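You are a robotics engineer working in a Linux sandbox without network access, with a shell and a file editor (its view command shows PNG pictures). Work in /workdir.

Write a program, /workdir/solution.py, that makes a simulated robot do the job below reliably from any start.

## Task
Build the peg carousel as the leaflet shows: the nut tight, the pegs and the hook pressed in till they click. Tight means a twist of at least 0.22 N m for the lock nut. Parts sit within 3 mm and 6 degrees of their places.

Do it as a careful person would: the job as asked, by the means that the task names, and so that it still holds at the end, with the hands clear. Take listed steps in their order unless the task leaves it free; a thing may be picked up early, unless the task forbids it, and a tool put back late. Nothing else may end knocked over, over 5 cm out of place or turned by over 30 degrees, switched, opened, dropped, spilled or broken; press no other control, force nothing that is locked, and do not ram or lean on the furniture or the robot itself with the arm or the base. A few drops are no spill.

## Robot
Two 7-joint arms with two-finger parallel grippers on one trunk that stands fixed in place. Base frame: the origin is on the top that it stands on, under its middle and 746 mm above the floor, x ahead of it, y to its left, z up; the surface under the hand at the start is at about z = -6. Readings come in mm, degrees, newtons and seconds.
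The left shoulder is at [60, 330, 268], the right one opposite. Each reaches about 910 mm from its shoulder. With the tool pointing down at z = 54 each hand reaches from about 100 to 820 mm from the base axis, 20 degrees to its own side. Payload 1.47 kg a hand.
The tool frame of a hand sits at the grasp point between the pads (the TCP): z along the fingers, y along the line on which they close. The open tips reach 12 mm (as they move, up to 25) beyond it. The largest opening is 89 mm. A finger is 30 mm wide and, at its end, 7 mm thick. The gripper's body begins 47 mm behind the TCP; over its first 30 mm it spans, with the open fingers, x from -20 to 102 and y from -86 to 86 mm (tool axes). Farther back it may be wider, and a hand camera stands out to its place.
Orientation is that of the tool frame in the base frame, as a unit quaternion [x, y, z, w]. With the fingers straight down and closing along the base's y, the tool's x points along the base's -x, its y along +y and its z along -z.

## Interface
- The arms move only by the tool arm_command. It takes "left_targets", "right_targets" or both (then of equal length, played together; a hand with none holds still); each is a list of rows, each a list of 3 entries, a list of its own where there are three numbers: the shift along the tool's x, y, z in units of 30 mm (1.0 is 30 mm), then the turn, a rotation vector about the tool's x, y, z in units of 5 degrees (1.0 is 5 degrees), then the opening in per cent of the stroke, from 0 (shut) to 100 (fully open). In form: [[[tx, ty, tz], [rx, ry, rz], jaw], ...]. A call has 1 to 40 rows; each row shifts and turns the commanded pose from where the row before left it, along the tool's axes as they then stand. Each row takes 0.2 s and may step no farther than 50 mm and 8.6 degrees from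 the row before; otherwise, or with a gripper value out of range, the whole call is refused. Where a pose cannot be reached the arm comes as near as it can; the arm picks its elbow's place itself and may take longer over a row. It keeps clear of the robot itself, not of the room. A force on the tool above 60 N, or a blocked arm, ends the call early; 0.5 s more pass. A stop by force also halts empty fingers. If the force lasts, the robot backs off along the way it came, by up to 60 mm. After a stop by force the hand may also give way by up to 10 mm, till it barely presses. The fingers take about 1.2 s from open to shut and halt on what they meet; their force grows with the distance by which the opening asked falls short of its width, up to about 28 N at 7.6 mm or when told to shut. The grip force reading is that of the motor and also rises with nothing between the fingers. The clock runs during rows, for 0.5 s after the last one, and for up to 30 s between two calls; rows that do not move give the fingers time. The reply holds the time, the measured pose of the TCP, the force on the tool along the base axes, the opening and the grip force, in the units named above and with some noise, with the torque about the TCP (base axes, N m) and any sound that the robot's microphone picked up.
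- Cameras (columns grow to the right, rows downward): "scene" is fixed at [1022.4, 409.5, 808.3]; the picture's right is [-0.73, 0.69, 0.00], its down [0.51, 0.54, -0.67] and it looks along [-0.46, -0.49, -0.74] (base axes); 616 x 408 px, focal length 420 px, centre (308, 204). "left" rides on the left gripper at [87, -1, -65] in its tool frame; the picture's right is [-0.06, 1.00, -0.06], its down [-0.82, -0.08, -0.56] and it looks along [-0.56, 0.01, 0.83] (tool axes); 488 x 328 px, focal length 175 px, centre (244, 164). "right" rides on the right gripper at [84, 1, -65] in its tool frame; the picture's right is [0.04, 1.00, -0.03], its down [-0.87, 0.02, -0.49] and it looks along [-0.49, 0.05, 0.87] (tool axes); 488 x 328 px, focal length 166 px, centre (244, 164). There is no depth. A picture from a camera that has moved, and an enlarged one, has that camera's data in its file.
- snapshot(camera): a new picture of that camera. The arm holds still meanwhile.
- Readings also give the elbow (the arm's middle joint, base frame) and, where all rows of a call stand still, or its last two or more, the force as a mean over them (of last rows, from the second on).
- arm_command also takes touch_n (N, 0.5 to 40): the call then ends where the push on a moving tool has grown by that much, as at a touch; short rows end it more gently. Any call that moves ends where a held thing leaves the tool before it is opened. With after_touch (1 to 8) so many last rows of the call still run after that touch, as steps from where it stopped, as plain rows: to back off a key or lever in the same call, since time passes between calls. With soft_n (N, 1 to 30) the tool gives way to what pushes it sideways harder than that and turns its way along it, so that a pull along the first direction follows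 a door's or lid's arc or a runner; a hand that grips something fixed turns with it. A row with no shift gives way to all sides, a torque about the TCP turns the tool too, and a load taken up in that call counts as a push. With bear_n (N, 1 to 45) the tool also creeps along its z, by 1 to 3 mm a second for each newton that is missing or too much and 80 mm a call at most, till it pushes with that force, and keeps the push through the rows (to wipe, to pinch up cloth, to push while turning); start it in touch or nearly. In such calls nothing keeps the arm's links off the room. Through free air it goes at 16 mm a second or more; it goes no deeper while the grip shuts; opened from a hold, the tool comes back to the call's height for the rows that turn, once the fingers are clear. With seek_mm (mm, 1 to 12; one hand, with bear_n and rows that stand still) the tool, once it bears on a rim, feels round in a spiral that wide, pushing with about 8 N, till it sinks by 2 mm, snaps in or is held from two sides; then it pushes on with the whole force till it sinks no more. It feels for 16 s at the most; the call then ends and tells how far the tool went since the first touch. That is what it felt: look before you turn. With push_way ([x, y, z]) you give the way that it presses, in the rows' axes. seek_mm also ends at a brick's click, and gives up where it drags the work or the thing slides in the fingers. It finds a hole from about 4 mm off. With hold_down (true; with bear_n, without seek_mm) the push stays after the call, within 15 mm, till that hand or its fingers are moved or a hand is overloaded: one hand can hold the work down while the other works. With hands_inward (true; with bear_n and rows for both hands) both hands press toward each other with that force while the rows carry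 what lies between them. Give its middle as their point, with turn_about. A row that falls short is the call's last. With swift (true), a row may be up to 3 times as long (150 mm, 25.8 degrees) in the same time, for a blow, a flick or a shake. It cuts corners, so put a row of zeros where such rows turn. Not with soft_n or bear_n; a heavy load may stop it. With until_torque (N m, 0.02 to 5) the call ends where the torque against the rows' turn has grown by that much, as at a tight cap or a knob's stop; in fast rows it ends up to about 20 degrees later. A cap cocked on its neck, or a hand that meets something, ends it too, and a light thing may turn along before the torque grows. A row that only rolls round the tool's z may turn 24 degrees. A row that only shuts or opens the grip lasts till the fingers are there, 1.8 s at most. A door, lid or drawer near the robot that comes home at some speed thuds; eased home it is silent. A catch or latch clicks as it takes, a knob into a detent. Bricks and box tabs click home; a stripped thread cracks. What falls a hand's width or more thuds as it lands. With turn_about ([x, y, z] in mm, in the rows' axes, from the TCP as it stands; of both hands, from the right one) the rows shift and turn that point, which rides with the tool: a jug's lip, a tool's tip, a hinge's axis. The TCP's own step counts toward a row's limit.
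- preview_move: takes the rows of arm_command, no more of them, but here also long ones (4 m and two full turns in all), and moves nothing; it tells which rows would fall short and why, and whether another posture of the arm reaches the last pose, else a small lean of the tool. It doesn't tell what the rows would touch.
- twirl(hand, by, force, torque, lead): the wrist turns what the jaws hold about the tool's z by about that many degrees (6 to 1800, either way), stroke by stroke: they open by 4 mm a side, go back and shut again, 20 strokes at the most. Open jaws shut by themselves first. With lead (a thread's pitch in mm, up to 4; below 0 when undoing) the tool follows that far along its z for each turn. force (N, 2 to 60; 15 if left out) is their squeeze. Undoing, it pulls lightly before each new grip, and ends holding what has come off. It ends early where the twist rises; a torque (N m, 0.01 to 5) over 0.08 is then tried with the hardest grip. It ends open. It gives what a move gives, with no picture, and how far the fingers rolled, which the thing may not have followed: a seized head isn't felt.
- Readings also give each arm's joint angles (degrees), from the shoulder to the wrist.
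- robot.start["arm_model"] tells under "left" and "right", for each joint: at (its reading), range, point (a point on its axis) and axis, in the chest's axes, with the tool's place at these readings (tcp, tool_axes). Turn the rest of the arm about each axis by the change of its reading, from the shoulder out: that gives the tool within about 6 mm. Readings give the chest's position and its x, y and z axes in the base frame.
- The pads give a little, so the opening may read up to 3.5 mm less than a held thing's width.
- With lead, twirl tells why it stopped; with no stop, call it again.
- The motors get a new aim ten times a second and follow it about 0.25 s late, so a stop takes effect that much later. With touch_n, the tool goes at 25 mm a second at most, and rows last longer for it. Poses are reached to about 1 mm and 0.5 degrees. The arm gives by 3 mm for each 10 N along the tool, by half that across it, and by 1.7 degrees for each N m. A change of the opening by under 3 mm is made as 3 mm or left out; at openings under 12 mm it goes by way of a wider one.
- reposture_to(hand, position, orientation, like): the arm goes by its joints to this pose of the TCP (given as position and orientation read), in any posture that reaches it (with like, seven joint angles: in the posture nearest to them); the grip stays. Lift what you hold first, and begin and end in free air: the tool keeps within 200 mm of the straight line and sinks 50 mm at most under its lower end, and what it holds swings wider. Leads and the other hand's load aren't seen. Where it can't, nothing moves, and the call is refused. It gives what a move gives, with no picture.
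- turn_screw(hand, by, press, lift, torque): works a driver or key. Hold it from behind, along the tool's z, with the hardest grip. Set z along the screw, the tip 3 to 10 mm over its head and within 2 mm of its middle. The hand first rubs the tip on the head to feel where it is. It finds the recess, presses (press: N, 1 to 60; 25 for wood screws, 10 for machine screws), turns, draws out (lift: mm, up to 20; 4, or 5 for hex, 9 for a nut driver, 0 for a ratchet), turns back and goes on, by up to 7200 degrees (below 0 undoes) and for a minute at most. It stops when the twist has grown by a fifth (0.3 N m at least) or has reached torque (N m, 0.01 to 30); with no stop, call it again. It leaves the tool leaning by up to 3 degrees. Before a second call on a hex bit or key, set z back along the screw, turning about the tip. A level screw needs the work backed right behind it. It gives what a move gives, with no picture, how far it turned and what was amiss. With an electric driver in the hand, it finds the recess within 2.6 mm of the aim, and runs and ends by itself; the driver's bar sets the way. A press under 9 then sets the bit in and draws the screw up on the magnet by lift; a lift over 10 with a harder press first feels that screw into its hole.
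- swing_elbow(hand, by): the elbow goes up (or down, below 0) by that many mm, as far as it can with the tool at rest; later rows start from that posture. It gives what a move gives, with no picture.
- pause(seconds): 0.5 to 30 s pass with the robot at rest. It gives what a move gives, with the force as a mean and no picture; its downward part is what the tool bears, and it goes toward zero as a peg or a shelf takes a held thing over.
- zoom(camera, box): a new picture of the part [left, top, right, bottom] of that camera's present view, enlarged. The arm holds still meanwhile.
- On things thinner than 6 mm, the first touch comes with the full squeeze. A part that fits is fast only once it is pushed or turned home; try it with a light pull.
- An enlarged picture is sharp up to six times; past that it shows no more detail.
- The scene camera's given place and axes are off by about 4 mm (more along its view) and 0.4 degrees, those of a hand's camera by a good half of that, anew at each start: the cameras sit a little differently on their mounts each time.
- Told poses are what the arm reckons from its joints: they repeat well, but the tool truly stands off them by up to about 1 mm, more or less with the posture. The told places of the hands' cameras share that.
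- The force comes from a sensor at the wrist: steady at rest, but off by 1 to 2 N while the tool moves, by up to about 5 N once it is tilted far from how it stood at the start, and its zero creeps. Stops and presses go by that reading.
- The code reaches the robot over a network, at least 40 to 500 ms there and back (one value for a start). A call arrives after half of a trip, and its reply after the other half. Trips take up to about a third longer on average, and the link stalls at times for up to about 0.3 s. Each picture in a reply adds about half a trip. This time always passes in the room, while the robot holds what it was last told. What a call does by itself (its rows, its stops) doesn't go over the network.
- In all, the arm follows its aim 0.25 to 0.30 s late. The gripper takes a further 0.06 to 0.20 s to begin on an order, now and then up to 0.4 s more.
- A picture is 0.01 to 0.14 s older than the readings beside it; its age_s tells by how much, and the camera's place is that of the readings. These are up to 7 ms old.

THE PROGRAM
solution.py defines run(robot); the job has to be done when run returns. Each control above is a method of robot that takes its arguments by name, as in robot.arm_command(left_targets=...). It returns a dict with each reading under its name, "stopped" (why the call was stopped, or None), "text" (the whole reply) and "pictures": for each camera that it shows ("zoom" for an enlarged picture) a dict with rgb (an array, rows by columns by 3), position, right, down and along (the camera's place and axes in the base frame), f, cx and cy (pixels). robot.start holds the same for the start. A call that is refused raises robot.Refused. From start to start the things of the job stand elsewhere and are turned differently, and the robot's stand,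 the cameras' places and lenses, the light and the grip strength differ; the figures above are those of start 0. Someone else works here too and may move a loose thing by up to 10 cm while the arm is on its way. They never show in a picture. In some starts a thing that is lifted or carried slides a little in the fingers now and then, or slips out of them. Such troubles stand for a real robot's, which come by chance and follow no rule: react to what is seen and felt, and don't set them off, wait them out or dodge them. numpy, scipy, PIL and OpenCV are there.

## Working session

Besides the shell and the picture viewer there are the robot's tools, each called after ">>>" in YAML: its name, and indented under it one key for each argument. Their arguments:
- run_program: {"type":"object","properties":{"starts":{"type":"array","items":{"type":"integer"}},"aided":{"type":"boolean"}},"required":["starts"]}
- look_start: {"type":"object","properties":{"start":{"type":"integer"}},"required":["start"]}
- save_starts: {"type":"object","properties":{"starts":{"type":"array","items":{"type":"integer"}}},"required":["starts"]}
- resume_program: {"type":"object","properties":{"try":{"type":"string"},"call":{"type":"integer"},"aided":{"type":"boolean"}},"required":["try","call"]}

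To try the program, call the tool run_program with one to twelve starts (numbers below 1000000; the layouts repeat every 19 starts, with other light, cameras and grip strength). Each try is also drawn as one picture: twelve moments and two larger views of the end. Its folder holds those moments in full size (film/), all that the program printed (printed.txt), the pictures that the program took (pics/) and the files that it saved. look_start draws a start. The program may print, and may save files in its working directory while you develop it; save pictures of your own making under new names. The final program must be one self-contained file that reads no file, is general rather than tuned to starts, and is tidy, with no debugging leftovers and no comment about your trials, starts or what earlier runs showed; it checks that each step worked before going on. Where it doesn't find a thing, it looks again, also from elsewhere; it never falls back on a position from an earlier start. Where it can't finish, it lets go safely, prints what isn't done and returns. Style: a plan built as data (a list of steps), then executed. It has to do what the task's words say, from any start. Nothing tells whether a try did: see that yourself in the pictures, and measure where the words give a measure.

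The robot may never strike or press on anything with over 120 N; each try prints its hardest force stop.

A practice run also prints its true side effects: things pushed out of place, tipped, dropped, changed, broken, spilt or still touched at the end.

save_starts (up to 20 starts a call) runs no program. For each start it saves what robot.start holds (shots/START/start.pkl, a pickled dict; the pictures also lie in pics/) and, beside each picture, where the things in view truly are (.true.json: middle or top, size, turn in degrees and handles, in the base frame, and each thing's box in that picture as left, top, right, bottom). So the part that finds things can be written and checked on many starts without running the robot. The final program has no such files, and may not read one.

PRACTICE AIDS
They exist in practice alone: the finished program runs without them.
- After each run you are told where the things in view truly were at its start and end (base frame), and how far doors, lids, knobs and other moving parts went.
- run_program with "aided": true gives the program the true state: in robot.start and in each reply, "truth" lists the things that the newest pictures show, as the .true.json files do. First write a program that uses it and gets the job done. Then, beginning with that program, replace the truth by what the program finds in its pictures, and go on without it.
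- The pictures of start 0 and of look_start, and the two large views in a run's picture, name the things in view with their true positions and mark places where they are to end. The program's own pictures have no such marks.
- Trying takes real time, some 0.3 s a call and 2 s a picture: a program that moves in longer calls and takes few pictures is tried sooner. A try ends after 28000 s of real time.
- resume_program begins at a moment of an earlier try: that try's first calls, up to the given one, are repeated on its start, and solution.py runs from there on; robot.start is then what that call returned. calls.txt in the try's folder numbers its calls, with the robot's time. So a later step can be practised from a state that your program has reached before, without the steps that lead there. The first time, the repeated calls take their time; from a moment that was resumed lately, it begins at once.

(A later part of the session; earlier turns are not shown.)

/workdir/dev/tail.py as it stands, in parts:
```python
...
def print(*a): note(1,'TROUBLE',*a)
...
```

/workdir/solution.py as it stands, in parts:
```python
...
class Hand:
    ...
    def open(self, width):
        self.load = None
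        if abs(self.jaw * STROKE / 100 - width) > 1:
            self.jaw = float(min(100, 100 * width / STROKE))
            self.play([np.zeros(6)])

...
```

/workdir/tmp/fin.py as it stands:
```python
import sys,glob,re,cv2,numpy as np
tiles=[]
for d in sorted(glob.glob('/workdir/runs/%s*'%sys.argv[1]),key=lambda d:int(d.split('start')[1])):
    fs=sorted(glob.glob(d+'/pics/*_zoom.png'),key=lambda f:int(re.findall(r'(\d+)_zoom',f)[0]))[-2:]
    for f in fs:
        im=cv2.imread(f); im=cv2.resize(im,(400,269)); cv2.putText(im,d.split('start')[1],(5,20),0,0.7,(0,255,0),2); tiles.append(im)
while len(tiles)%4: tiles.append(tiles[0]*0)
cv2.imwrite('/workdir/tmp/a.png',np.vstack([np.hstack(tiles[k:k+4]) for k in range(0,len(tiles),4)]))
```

>>> run_program:
  starts: [189,195,197,198,199,201,203,204,205,206]

```text
start 189: the program ran to its end; ended at 1773 s after 1098 calls; force stops 0; side effects: none; picture: runs/046_start189/film.png
truly, at the start (base frame, mm): carousel arm middle [649.0, -289.0, 26.0], turned 91.0 degrees; carousel arm middle [676.0, -139.0, 10.0], turned -165.0 degrees; carousel arm middle [578.0, -239.0, 26.0], turned -114.0 degrees; carousel arm middle [470.0, -195.0, 16.0], turned 170.0 degrees; carousel arm middle [481.0, -293.0, 26.0], turned 91.0 degrees; carousel arm middle [439.0, -293.0, 26.0], turned 91.0 degrees; hanging peg middle [429.0, 201.0, 50.0], turned 24.0 degrees; hanging peg middle [474.0, 250.0, 50.0], turned -62.0 degrees; hanging peg middle [520.0, 251.0, 50.0], turned -170.0 degrees; hanging peg middle [522.0, 155.0, 50.0], turned 1.0 degrees; hanging peg middle [566.0, 252.0, 50.0], turned -145.0 degrees; hanging peg middle [603.0, 217.0, 19.0], turned 123.0 degrees; hanging peg middle [476.0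, 154.0, 50.0], turned 25.0 degrees; hanging peg middle [600.0, 252.0, 19.0], turned -108.0 degrees; hanging peg middle [378.0, 128.0, 7.0], turned -94.0 degrees; hanging peg middle [428.0, 249.0, 50.0], turned 22.0 degrees
truly, at the end (base frame, mm): carousel arm middle [540.0, 28.0, 68.0], turned 90.0 degrees; carousel arm middle [603.0, -82.0, 68.0], turned -30.0 degrees; carousel arm middle [477.0, -81.0, 68.0], turned -151.0 degrees; carousel arm middle [540.0, -118.0, 68.0], turned -90.0 degrees; carousel arm middle [603.0, -8.0, 68.0], turned 30.0 degrees; carousel arm middle [477.0, -8.0, 68.0], turned 150.0 degrees; hanging peg middle [601.0, -80.0, 59.0], turned -51.0 degrees; hanging peg middle [479.0, -10.0, 59.0], turned -79.0 degrees; hanging peg middle [479.0, -79.0, 59.0], turned 129.0 degrees; hanging peg middle [540.0, -115.0, 59.0], turned -1.0 degrees; hanging peg middle [601.0, -10.0, 59.0], turned -160.0 degrees; hanging peg middle [540.0, 25.0, 59.0], turned -40.0 degrees; hanging peg middle [641.0, 13.0, 59.0], turned -36.0 degrees; hanging peg middle [640.0, -104.0, 59.0], turned 51.0 degrees; hanging peg middle [439.0, -102.0, 59.0], turned 70.0 degrees; hanging peg middle [541.0, 71.0, 59.0], turned -24.0 degrees
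set in arm 3: the fingers shut to 0 mm on the arm, not 12 mm
set in arm 3: the arm is no longer where it was seen
set in arm 3: the arm has to be taken anew
set in arm 3: the arm has to be taken anew
set in red peg 2: the red peg has to be taken anew
set in red peg 2: the red peg has to be taken anew
The carousel is built.

start 195: the program ran to its end; ended at 1732 s after 1013 calls; force stops 0; side effects: none; picture: runs/046_start195/film.png
truly, at the start (base frame, mm): carousel arm middle [640.0, -295.0, 19.0], turned 94.0 degrees; carousel arm middle [598.0, -298.0, 19.0], turned 94.0 degrees; carousel arm middle [511.0, -304.0, 9.0], turned 157.0 degrees; carousel arm middle [684.0, -384.0, -2.0], turned 20.0 degrees; carousel arm middle [617.0, -189.0, 9.0], turned -150.0 degrees; carousel arm middle [382.0, -349.0, 4.0], turned 88.0 degrees; hanging peg middle [400.0, 185.0, 43.0], turned 54.0 degrees; hanging peg middle [443.0, 236.0, 43.0], turned -131.0 degrees; hanging peg middle [571.0, 243.0, 12.0], turned 30.0 degrees; hanging peg middle [495.0, 143.0, 43.0], turned -111.0 degrees; hanging peg middle [397.0, 233.0, 43.0], turned 5.0 degrees; hanging peg middle [541.0, 146.0, 43.0], turned -20.0 degrees; hanging peg middle [534.0, 241.0, 43.0], turned -66.0 degrees; hanging peg middle [403.0, 137.0, 43.0], turned 174.0 degrees; hanging peg middle [538.0, 194.0, 43.0], turned 12.0 degrees; hanging peg middle [572.0, 180.0, 12.0], turned -168.0 degrees
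truly, at the end (base frame, mm): carousel arm middle [456.0, -23.0, 61.0], turned 153.0 degrees; carousel arm middle [581.0, -16.0, 61.0], turned 33.0 degrees; carousel arm middle [525.0, -129.0, 61.0], turned -86.0 degrees; carousel arm middle [460.0, -96.0, 61.0], turned -146.0 degrees; carousel arm middle [585.0, -89.0, 61.0], turned -27.0 degrees; carousel arm middle [517.0, 16.0, 61.0], turned 93.0 degrees; hanging peg middle [462.0, -95.0, 51.0], turned 68.0 degrees; hanging peg middle [579.0, -18.0, 51.0], turned -146.0 degrees; hanging peg middle [517.0, 14.0, 51.0], turned -7.0 degrees; hanging peg middle [525.0, -126.0, 51.0], turned -112.0 degrees; hanging peg middle [458.0, -24.0, 51.0], turned -56.0 degrees; hanging peg middle [583.0, -88.0, 51.0], turned -22.0 degrees; hanging peg middle [514.0, 60.0, 51.0], turned -80.0 degrees; hanging peg middle [424.0, -120.0, 51.0], turned 141.0 degrees; hanging peg middle [617.0, 8.0, 51.0], turned -48.0 degrees; hanging peg middle [624.0, -109.0, 51.0], turned 43.0 degrees
set in yellow peg 6: a hook lay in the way of the yellow peg
set in red peg 2: the red peg has to be taken anew
The carousel is built.

start 197: the program ran to its end; ended at 1178 s after 576 calls; force stops 0; side effects: none; picture: runs/046_start197/film.png
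truly, at the start (base frame, mm): carousel arm middle [696.0, -81.0, 12.0], turned 131.0 degrees; carousel arm middle [702.0, -236.0, 4.0], turned 178.0 degrees; carousel arm middle [600.0, -139.0, 19.0], turned 99.0 degrees; carousel arm middle [558.0, -145.0, 19.0], turned 99.0 degrees; carousel arm middle [532.0, -28.0, 10.0], turned 30.0 degrees; carousel arm middle [449.0, -211.0, 4.0], turned -100.0 degrees; hanging peg middle [445.0, 337.0, 44.0], turned -6.0 degrees; hanging peg middle [407.0, 283.0, 44.0], turned -106.0 degrees; hanging peg middle [453.0, 290.0, 44.0], turned -69.0 degrees; hanging peg middle [498.0, 297.0, 44.0], turned -160.0 degrees; hanging peg middle [483.0, 392.0, 44.0], turned 66.0 degrees; hanging peg middle [536.0, 351.0, 44.0], turned 29.0 degrees; hanging peg middle [392.0, 377.0, 44.0], turned -6.0 degrees; hanging peg middle [438.0, 385.0, 44.0], turned -42.0 degrees; hanging peg middle [400.0, 330.0, 44.0], turned 108.0 degrees; hanging peg middle [529.0, 399.0, 44.0], turned 45.0 degrees
truly, at the end (base frame, mm): carousel arm middle [483.0, 59.0, 61.0], turned -143.0 degrees; carousel arm middle [535.0, 174.0, 61.0], turned 96.0 degrees; carousel arm middle [476.0, 132.0, 61.0], turned 156.0 degrees; carousel arm middle [601.0, 145.0, 61.0], turned 37.0 degrees; carousel arm middle [609.0, 73.0, 61.0], turned -23.0 degrees; carousel arm middle [551.0, 30.0, 61.0], turned -82.0 degrees; hanging peg middle [599.0, 143.0, 53.0], turned 9.0 degrees; hanging peg middle [607.0, 73.0, 53.0], turned -92.0 degrees; hanging peg middle [551.0, 32.0, 53.0], turned -102.0 degrees; hanging peg middle [571.0, 49.0, 36.0], turned -174.0 degrees; hanging peg middle [479.0, 131.0, 53.0], turned 48.0 degrees; hanging peg middle [486.0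, 61.0, 53.0], turned 11.0 degrees; hanging peg middle [393.0, 377.0, 44.0], turned -6.0 degrees; hanging peg middle [438.0, 384.0, 44.0], turned -42.0 degrees; hanging peg middle [400.0, 330.0, 44.0], turned 108.0 degrees; hanging peg middle [529.0, 399.0, 44.0], turned 45.0 degrees
set in yellow peg 1: the yellow peg slipped out of the fingers
set in yellow peg 6: the fingers cannot get at the yellow peg
set in yellow peg 6: the fingers cannot get at the yellow peg
set in yellow peg 6: the fingers cannot get at the yellow peg
set in yellow peg 6: the fingers cannot get at the yellow peg
set in yellow peg 6: the fingers cannot get at the yellow peg
set in yellow peg 6: the fingers cannot get at the yellow peg
set in yellow peg 6: the fingers cannot get at the yellow peg
set in yellow peg 6: the fingers cannot get at the yellow peg
set in yellow peg 6: the fingers cannot get at the yellow peg
set in yellow peg 6: the fingers cannot get at the yellow peg
set in yellow peg 6: the fingers cannot get at the yellow peg
set in yellow peg 6: the fingers cannot get at the yellow peg
set in yellow peg 6: the fingers cannot get at the yellow peg
set in yellow peg 6: the fingers cannot get at the yellow peg
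set in yellow peg 6: the fingers cannot get at the yellow peg
set in yellow peg 6: the fingers cannot get at the yellow peg
set in yellow peg 6: the fingers cannot get at the yellow peg
set in yellow peg 6: the fingers cannot get at the yellow peg
set in yellow peg 6: the fingers cannot get at the yellow peg
set in yellow peg 6: the fingers cannot get at the yellow peg
Not done: set in yellow peg 6, press in yellow peg 1, press in yellow peg 2, press in yellow peg 3, press in yellow peg 4, press in yellow peg 5, press in yellow peg 6, set in red peg 1, set in red peg 2, set in red peg 3, set in red peg 4, set in red peg 5, set in red peg 6, press in red peg 1, press in red peg 2, press in red peg 3, press in red peg 4, press in red peg 5, press in red peg 6, set the hook on, press the hook in, turn the carousel back, straighten arm 1, straighten arm 2, straighten arm 3, straighten arm 4, straighten arm 5, straighten arm 6, take the hands away

start 198: the program ran to its end; ended at 1603 s after 1041 calls; force stops 0; side effects: none; picture: runs/046_start198/film.png
truly, at the start (base frame, mm): carousel arm middle [608.0, -309.0, 26.0], turned -103.0 degrees; carousel arm middle [566.0, -280.0, 26.0], turned 85.0 degrees; carousel arm middle [525.0, -276.0, 26.0], turned 85.0 degrees; carousel arm middle [483.0, -272.0, 26.0], turned 85.0 degrees; carousel arm middle [468.0, -163.0, 16.0], turned -9.0 degrees; carousel arm middle [407.0, -249.0, 26.0], turned 67.0 degrees; hanging peg middle [417.0, 216.0, 19.0], turned -88.0 degrees; hanging peg middle [643.0, 170.0, 19.0], turned 134.0 degrees; hanging peg middle [578.0, 167.0, 51.0], turned 156.0 degrees; hanging peg middle [491.0, 223.0, 51.0], turned 111.0 degrees; hanging peg middle [587.0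, 263.0, 51.0], turned 8.0 degrees; hanging peg middle [582.0, 215.0, 51.0], turned 147.0 degrees; hanging peg middle [449.0, 275.0, 51.0], turned 17.0 degrees; hanging peg middle [532.0, 171.0, 51.0], turned -116.0 degrees; hanging peg middle [441.0, 180.0, 51.0], turned 149.0 degrees; hanging peg middle [633.0, 212.0, 19.0], turned 11.0 degrees
truly, at the end (base frame, mm): carousel arm middle [461.0, -59.0, 68.0], turned -156.0 degrees; carousel arm middle [534.0, 43.0, 68.0], turned 85.0 degrees; carousel arm middle [594.0, 0.0, 68.0], turned 24.0 degrees; carousel arm middle [469.0, 13.0, 68.0], turned 144.0 degrees; carousel arm middle [586.0, -72.0, 68.0], turned -36.0 degrees; carousel arm middle [520.0, -101.0, 68.0], turned -96.0 degrees; hanging peg middle [584.0, -70.0, 59.0], turned -155.0 degrees; hanging peg middle [520.0, -99.0, 59.0], turned 179.0 degrees; hanging peg middle [463.0, -58.0, 59.0], turned 158.0 degrees; hanging peg middle [471.0, 12.0, 59.0], turned 95.0 degrees; hanging peg middle [534.0, 41.0, 59.0], turned 8.0 degrees; hanging peg middle [592.0, -1.0, 59.0], turned 116.0 degrees; hanging peg middle [538.0, 86.0, 59.0], turned 17.0 degrees; hanging peg middle [621.0, -97.0, 59.0], turned 147.0 degrees; hanging peg middle [634.0, 18.0, 59.0], turned -152.0 degrees; hanging peg middle [515.0, -144.0, 59.0], turned -14.0 degrees
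set in yellow peg 2: the yellow peg has to be taken anew
The carousel is built.

start 199: the program ran to its end; ended at 1642 s after 1095 calls; force stops 0; side effects: none; picture: runs/046_start199/film.png
truly, at the start (base frame, mm): carousel arm middle [675.0, -251.0, 4.0], turned -125.0 degrees; carousel arm middle [605.0, -104.0, 9.0], turned 110.0 degrees; carousel arm middle [523.0, -236.0, 19.0], turned 91.0 degrees; carousel arm middle [481.0, -237.0, 19.0], turned 91.0 degrees; carousel arm middle [416.0, -123.0, 9.0], turned -38.0 degrees; carousel arm middle [363.0, -294.0, 10.0], turned -113.0 degrees; hanging peg middle [436.0, 257.0, 44.0], turned -11.0 degrees; hanging peg middle [577.0, 176.0, 12.0], turned -84.0 degrees; hanging peg middle [564.0, 226.0, 12.0], turned -105.0 degrees; hanging peg middle [482.0, 258.0, 44.0], turned 143.0 degrees; hanging peg middle [528.0, 306.0, 44.0], turned 119.0 degrees; hanging peg middle [636.0, 221.0, 7.0], turned -61.0 degrees; hanging peg middle [564.0, 295.0, 12.0], turned -170.0 degrees; hanging peg middle [390.0, 256.0, 44.0], turned 21.0 degrees; hanging peg middle [391.0, 208.0, 44.0], turned -3.0 degrees; hanging peg middle [482.0, 306.0, 44.0], turned 29.0 degrees
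truly, at the end (base frame, mm): carousel arm middle [499.0, 82.0, 61.0], turned 90.0 degrees; carousel arm middle [562.0, -27.0, 61.0], turned -31.0 degrees; carousel arm middle [436.0, -27.0, 61.0], turned -150.0 degrees; carousel arm middle [562.0, 46.0, 61.0], turned 30.0 degrees; carousel arm middle [499.0, -63.0, 61.0], turned -90.0 degrees; carousel arm middle [436.0, 46.0, 61.0], turned 150.0 degrees; hanging peg middle [439.0, 45.0, 52.0], turned -27.0 degrees; hanging peg middle [560.0, -26.0, 52.0], turned -21.0 degrees; hanging peg middle [439.0, -25.0, 52.0], turned -157.0 degrees; hanging peg middle [560.0, 45.0, 52.0], turned 159.0 degrees; hanging peg middle [499.0, 80.0, 52.0], turned 74.0 degrees; hanging peg middle [499.0, -60.0, 52.0], turned 87.0 degrees; hanging peg middle [499.0, -106.0, 52.0], turned -68.0 degrees; hanging peg middle [399.0, 68.0, 52.0], turned -25.0 degrees; hanging peg middle [600.0, 67.0, 52.0], turned 42.0 degrees; hanging peg middle [499.0, 126.0, 52.0], turned 15.0 degrees
set the lock nut on: the fingers shut to 0 mm on the lock nut, not 36 mm
set the lock nut on: the lock nut is no longer where it was seen
set in yellow peg 3: the yellow peg has to be taken anew
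set in red peg 1: the red peg cannot be seated as it is held
The carousel is built.

start 201: the program ran to its end; ended at 1942 s after 1186 calls; force stops 0; side effects: none; picture: runs/046_start201/film.png
truly, at the start (base frame, mm): carousel arm middle [537.0, -374.0, 26.0], turned 57.0 degrees; carousel arm middle [514.0, -526.0, 4.0], turned -18.0 degrees; carousel arm middle [481.0, -362.0, 26.0], turned 76.0 degrees; carousel arm middle [635.0, -207.0, 10.0], turned 42.0 degrees; carousel arm middle [383.0, -421.0, 26.0], turned 77.0 degrees; carousel arm middle [337.0, -354.0, 25.0], turned 59.0 degrees; hanging peg middle [403.0, 88.0, 8.0], turned 23.0 degrees; hanging peg middle [562.0, 134.0, 50.0], turned 172.0 degrees; hanging peg middle [496.0, 51.0, 50.0], turned 161.0 degrees; hanging peg middle [507.0, 97.0, 50.0], turned -123.0 degrees; hanging peg middle [451.0, 61.0, 50.0], turned 165.0 degrees; hanging peg middle [692.0, 105.0, 19.0], turned -13.0 degrees; hanging peg middle [473.0, 154.0, 50.0], turned 28.0 degrees; hanging peg middle [607.0, 124.0, 50.0], turned -125.0 degrees; hanging peg middle [518.0, 144.0, 50.0], turned 100.0 degrees; hanging peg middle [541.0, 40.0, 50.0], turned 11.0 degrees
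truly, at the end (base frame, mm): carousel arm middle [563.0, -208.0, 68.0], turned -43.0 degrees; carousel arm middle [579.0, -137.0, 68.0], turned 17.0 degrees; carousel arm middle [493.0, -229.0, 68.0], turned -103.0 degrees; carousel arm middle [526.0, -87.0, 68.0], turned 77.0 degrees; carousel arm middle [440.0, -179.0, 68.0], turned -163.0 degrees; carousel arm middle [456.0, -109.0, 68.0], turned 137.0 degrees; hanging peg middle [525.0, -90.0, 58.0], turned -8.0 degrees; hanging peg middle [458.0, -110.0, 58.0], turned 127.0 degrees; hanging peg middle [561.0, -206.0, 58.0], turned 115.0 degrees; hanging peg middle [577.0, -138.0, 58.0], turned -107.0 degrees; hanging peg middle [443.0, -178.0, 58.0], turned 106.0 degrees; hanging peg middle [494.0, -226.0, 58.0], turned 72.0 degrees; hanging peg middle [536.0, -45.0, 58.0], turned -10.0 degrees; hanging peg middle [621.0, -124.0, 58.0], turned -125.0 degrees; hanging peg middle [424.0, -79.0, 58.0], turned 55.0 degrees; hanging peg middle [595.0, -237.0, 58.0], turned 12.0 degrees
set in arm 1: the arm has to be taken anew
set in the last arm: the arm has to be taken anew
set in yellow peg 6: the yellow peg had to be raked out first
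set in yellow peg 6: the yellow peg had to be raked out first
set in yellow peg 6: the yellow peg had to be raked out first
set in yellow peg 6: the yellow peg has to be taken anew
set in yellow peg 6: the left arm has no free way
set in red peg 1: the red peg has to be taken anew
The carousel is built.

start 203: the program ran to its end; ended at 1476 s after 1007 calls; force stops 0; side effects: none; picture: runs/046_start203/film.png
truly, at the start (base frame, mm): carousel arm middle [687.0, -198.0, 5.0], turned 115.0 degrees; carousel arm middle [576.0, -151.0, 20.0], turned 101.0 degrees; carousel arm middle [524.0, -141.0, 20.0], turned 106.0 degrees; carousel arm middle [621.0, -6.0, 4.0], turned 125.0 degrees; carousel arm middle [490.0, -243.0, 17.0], turned 89.0 degrees; carousel arm middle [411.0, -183.0, 20.0], turned 101.0 degrees; hanging peg middle [480.0, 396.0, 14.0], turned 34.0 degrees; hanging peg middle [463.0, 281.0, 45.0], turned -20.0 degrees; hanging peg middle [310.0, 350.0, 45.0], turned 161.0 degrees; hanging peg middle [539.0, 291.0, 14.0], turned -155.0 degrees; hanging peg middle [445.0, 376.0, 45.0], turned 114.0 degrees; hanging peg middle [409.0, 320.0, 45.0], turned -46.0 degrees; hanging peg middle [328.0, 255.0, 45.0], turned 168.0 degrees; hanging peg middle [373.0, 264.0, 45.0], turned 163.0 degrees; hanging peg middle [494.0, 310.0, 14.0], turned -179.0 degrees; hanging peg middle [400.0, 367.0, 45.0], turned 102.0 degrees
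truly, at the end (base frame, mm): carousel arm middle [455.0, 150.0, 62.0], turned 101.0 degrees; carousel arm middle [524.0, 126.0, 62.0], turned 41.0 degrees; carousel arm middle [482.0, 7.0, 62.0], turned -79.0 degrees; carousel arm middle [414.0, 31.0, 62.0], turned -139.0 degrees; carousel arm middle [537.0, 55.0, 62.0], turned -19.0 degrees; carousel arm middle [400.0, 103.0, 62.0], turned 161.0 degrees; hanging peg middle [535.0, 56.0, 53.0], turned 173.0 degrees; hanging peg middle [416.0, 33.0, 53.0], turned -37.0 degrees; hanging peg middle [456.0, 147.0, 53.0], turned 133.0 degrees; hanging peg middle [482.0, 10.0, 53.0], turned 104.0 degrees; hanging peg middle [403.0, 102.0, 53.0], turned 100.0 degrees; hanging peg middle [522.0, 125.0, 53.0], turned -61.0 degrees; hanging peg middle [381.0, 3.0, 53.0], turned 109.0 degrees; hanging peg middle [578.0, 40.0, 53.0], turned 104.0 degrees; hanging peg middle [491.0, -35.0, 53.0], turned 127.0 degrees; hanging peg middle [360.0, 117.0, 53.0], turned 26.0 degrees
The carousel is built.

start 204: the program ran to its end; ended at 1987 s after 1093 calls; force stops 0; side effects: none; picture: runs/046_start204/film.png
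truly, at the start (base frame, mm): carousel arm middle [640.0, 50.0, 5.0], turned 26.0 degrees; carousel arm middle [622.0, -79.0, 17.0], turned 104.0 degrees; carousel arm middle [708.0, -114.0, 8.0], turned -22.0 degrees; carousel arm middle [541.0, -99.0, 17.0], turned 104.0 degrees; carousel arm middle [464.0, -209.0, 1.0], turned 21.0 degrees; carousel arm middle [449.0, -74.0, 17.0], turned 46.0 degrees; hanging peg middle [432.0, 383.0, 42.0], turned -51.0 degrees; hanging peg middle [372.0, 276.0, 10.0], turned -177.0 degrees; hanging peg middle [399.0, 326.0, 42.0], turned 79.0 degrees; hanging peg middle [529.0, 418.0, 10.0], turned 162.0 degrees; hanging peg middle [466.0, 441.0, 42.0], turned 86.0 degrees; hanging peg middle [388.0, 372.0, 42.0], turned 41.0 degrees; hanging peg middle [332.0, 408.0, 42.0], turned -79.0 degrees; hanging peg middle [354.0, 315.0, 42.0], turned 104.0 degrees; hanging peg middle [477.0, 394.0, 42.0], turned 137.0 degrees; hanging peg middle [559.0, 327.0, 10.0], turned 4.0 degrees
truly, at the end (base frame, mm): carousel arm middle [574.0, 125.0, 59.0], turned -16.0 degrees; carousel arm middle [487.0, 216.0, 59.0], turned 104.0 degrees; carousel arm middle [557.0, 196.0, 59.0], turned 44.0 degrees; carousel arm middle [434.0, 165.0, 59.0], turned 164.0 degrees; carousel arm middle [452.0, 95.0, 59.0], turned -136.0 degrees; carousel arm middle [522.0, 75.0, 59.0], turned -76.0 degrees; hanging peg middle [555.0, 194.0, 50.0], turned -64.0 degrees; hanging peg middle [571.0, 126.0, 50.0], turned 109.0 degrees; hanging peg middle [454.0, 97.0, 50.0], turned 35.0 degrees; hanging peg middle [521.0, 78.0, 50.0], turned 146.0 degrees; hanging peg middle [487.0, 213.0, 50.0], turned 56.0 degrees; hanging peg middle [437.0, 165.0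, 50.0], turned 41.0 degrees; hanging peg middle [476.0, 258.0, 50.0], turned -123.0 degrees; hanging peg middle [420.0, 65.0, 50.0], turned 46.0 degrees; hanging peg middle [588.0, 226.0, 50.0], turned 139.0 degrees; hanging peg middle [532.0, 33.0, 50.0], turned 99.0 degrees
set in arm 2: the arm has to be taken anew
set in arm 3: the arm is no longer where it was seen
set in arm 4: the arm has to be taken anew
set in yellow peg 2: the yellow peg has to be taken anew
straighten arm 1: the right arm has no free way
straighten arm 3: the arm is not yet straight
The carousel is built.

start 205: the program ran to its end; ended at 1509 s after 970 calls; force stops 0; side effects: none; picture: runs/046_start205/film.png
truly, at the start (base frame, mm): carousel arm middle [676.0, -148.0, 21.0], turned -92.0 degrees; carousel arm middle [609.0, -141.0, 22.0], turned 118.0 degrees; carousel arm middle [648.0, -35.0, 8.0], turned 35.0 degrees; carousel arm middle [540.0, -177.0, 22.0], turned 105.0 degrees; carousel arm middle [485.0, -171.0, 21.0], turned 92.0 degrees; carousel arm middle [459.0, -236.0, 22.0], turned 107.0 degrees; hanging peg middle [344.0, 233.0, 47.0], turned -22.0 degrees; hanging peg middle [376.0, 291.0, 47.0], turned -52.0 degrees; hanging peg middle [364.0, 337.0, 47.0], turned -31.0 degrees; hanging peg middle [433.0, 257.0, 47.0], turned 111.0 degrees; hanging peg middle [477.0, 269.0, 47.0], turned 106.0 degrees; hanging peg middle [548.0, 295.0, 16.0], turned -43.0 degrees; hanging peg middle [319.0, 326.0, 47.0], turned -114.0 degrees; hanging peg middle [332.0, 279.0, 47.0], turned -120.0 degrees; hanging peg middle [388.0, 245.0, 47.0], turned 85.0 degrees; hanging peg middle [529.0, 252.0, 15.0], turned 161.0 degrees
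truly, at the end (base frame, mm): carousel arm middle [427.0, 84.0, 64.0], turned 166.0 degrees; carousel arm middle [517.0, -3.0, 64.0], turned -74.0 degrees; carousel arm middle [548.0, 119.0, 64.0], turned 45.0 degrees; carousel arm middle [478.0, 137.0, 64.0], turned 106.0 degrees; carousel arm middle [568.0, 48.0, 64.0], turned -15.0 degrees; carousel arm middle [446.0, 15.0, 64.0], turned -135.0 degrees; hanging peg middle [546.0, 117.0, 55.0], turned 9.0 degrees; hanging peg middle [430.0, 84.0, 55.0], turned -96.0 degrees; hanging peg middle [479.0, 134.0, 55.0], turned -87.0 degrees; hanging peg middle [565.0, 49.0, 55.0], turned 109.0 degrees; hanging peg middle [448.0, 17.0, 55.0], turned 90.0 degrees; hanging peg middle [516.0, -1.0, 55.0], turned 155.0 degrees; hanging peg middle [466.0, 178.0, 55.0], turned -105.0 degrees; hanging peg middle [579.0, 150.0, 55.0], turned -89.0 degrees; hanging peg middle [416.0, -16.0, 55.0], turned 56.0 degrees; hanging peg middle [529.0, -45.0, 55.0], turned 108.0 degrees
The carousel is built.

start 206: the program ran to its end; ended at 1655 s after 1117 calls; force stops 0; side effects: none; picture: runs/046_start206/film.png
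truly, at the start (base frame, mm): carousel arm middle [550.0, -342.0, 22.0], turned 85.0 degrees; carousel arm middle [508.0, -338.0, 22.0], turned 85.0 degrees; carousel arm middle [466.0, -334.0, 22.0], turned 85.0 degrees; carousel arm middle [507.0, -428.0, 11.0], turned 10.0 degrees; carousel arm middle [400.0, -221.0, 12.0], turned -32.0 degrees; carousel arm middle [340.0, -322.0, 22.0], turned 85.0 degrees; hanging peg middle [388.0, 170.0, 46.0], turned -78.0 degrees; hanging peg middle [484.0, 209.0, 46.0], turned 121.0 degrees; hanging peg middle [429.0, 118.0, 46.0], turned 87.0 degrees; hanging peg middle [480.0, 161.0, 46.0], turned 169.0 degrees; hanging peg middle [600.0, 109.0, 15.0], turned -118.0 degrees; hanging peg middle [623.0, 176.0, 15.0], turned 98.0 degrees; hanging peg middle [392.0, 218.0, 46.0], turned -179.0 degrees; hanging peg middle [525.0, 63.0, 15.0], turned -9.0 degrees; hanging peg middle [438.0, 213.0, 46.0], turned 156.0 degrees; hanging peg middle [434.0, 165.0, 46.0], turned 168.0 degrees
truly, at the end (base frame, mm): carousel arm middle [537.0, -58.0, 64.0], turned 23.0 degrees; carousel arm middle [402.0, -114.0, 64.0], turned -158.0 degrees; carousel arm middle [528.0, -130.0, 64.0], turned -36.0 degrees; carousel arm middle [479.0, -15.0, 64.0], turned 82.0 degrees; carousel arm middle [460.0, -158.0, 64.0], turned -97.0 degrees; carousel arm middle [412.0, -42.0, 64.0], turned 143.0 degrees; hanging peg middle [414.0, -44.0, 54.0], turned -126.0 degrees; hanging peg middle [479.0, -17.0, 54.0], turned 74.0 degrees; hanging peg middle [405.0, -113.0, 54.0], turned 40.0 degrees; hanging peg middle [534.0, -59.0, 54.0], turned -178.0 degrees; hanging peg middle [461.0, -156.0, 54.0], turned -165.0 degrees; hanging peg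 middle [525.0, -129.0, 54.0], turned 140.0 degrees; hanging peg middle [485.0, 28.0, 54.0], turned -167.0 degrees; hanging peg middle [455.0, -201.0, 54.0], turned -43.0 degrees; hanging peg middle [378.0, -16.0, 54.0], turned 154.0 degrees; hanging peg middle [576.0, -42.0, 54.0], turned -148.0 degrees
set in arm 4: the arm slipped out of the fingers
straighten arm 2: the arm is not yet straight
The carousel is built.
```

```bash
cd /workdir && cmp solution.py tmp/final_046.py && echo same && python -c "import ast;ast.parse(open('solution.py').read());print('parses')" && python tmp/fin.py 046 && ls -la tmp/a.png && grep -nE "open\(|truth|pickle|imread|imwrite" solution.py | head
```

```text
same
parses
-rw-r--r-- 1 agent agent 3451232 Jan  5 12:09 tmp/a.png
1025:        self.open(0)
1054:    def open(self, width):
1062:        self.open(0)
1065:            self.open(max(found, pinch.width) + 10)
1783:            hand.open(0)
1854:        hand.open(STROKE)
1953:        hand.open(reach.opening)
2001:            hand.open(0)
2021:        taker.open(reach.opening)
2031:        giver.open(load.pinch.width + OPENINGS[0])
```

View /workdir/tmp/a.png

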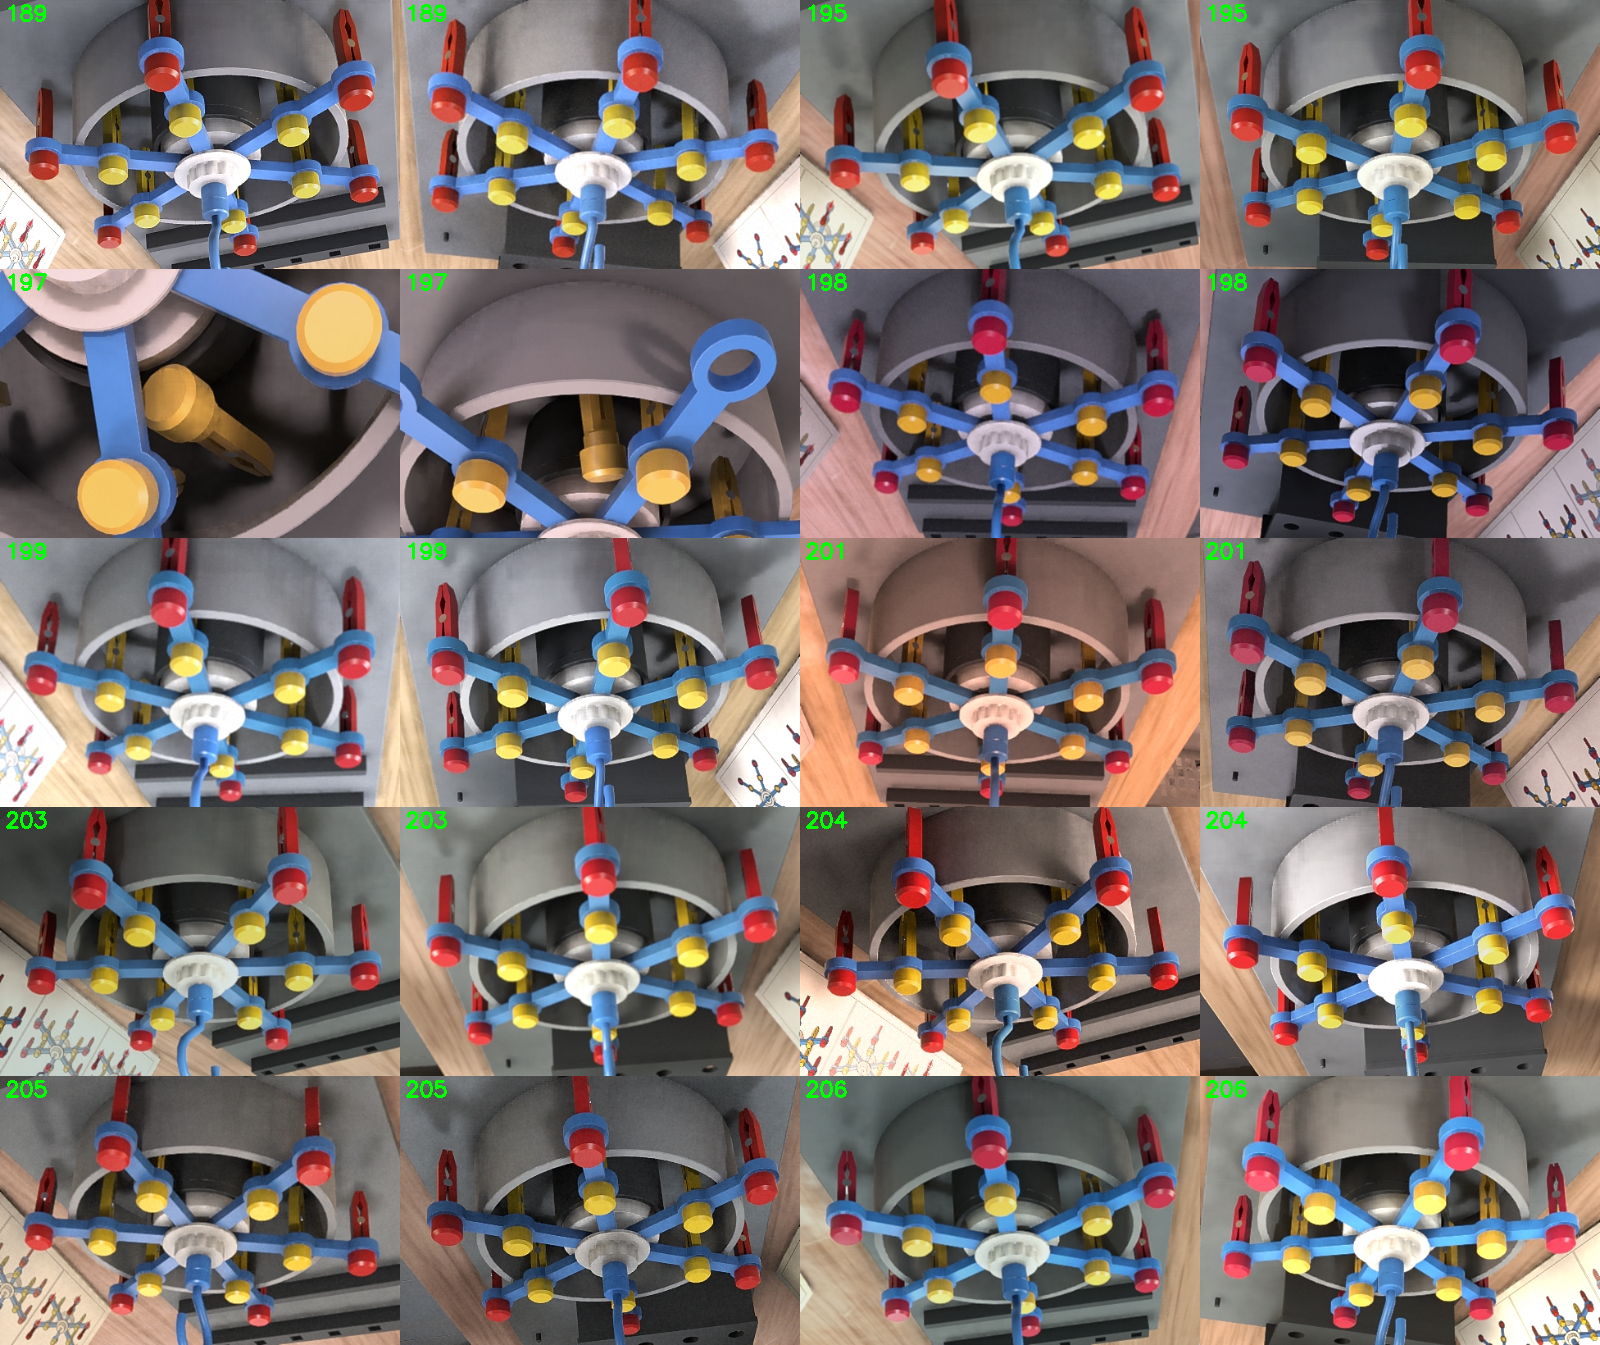

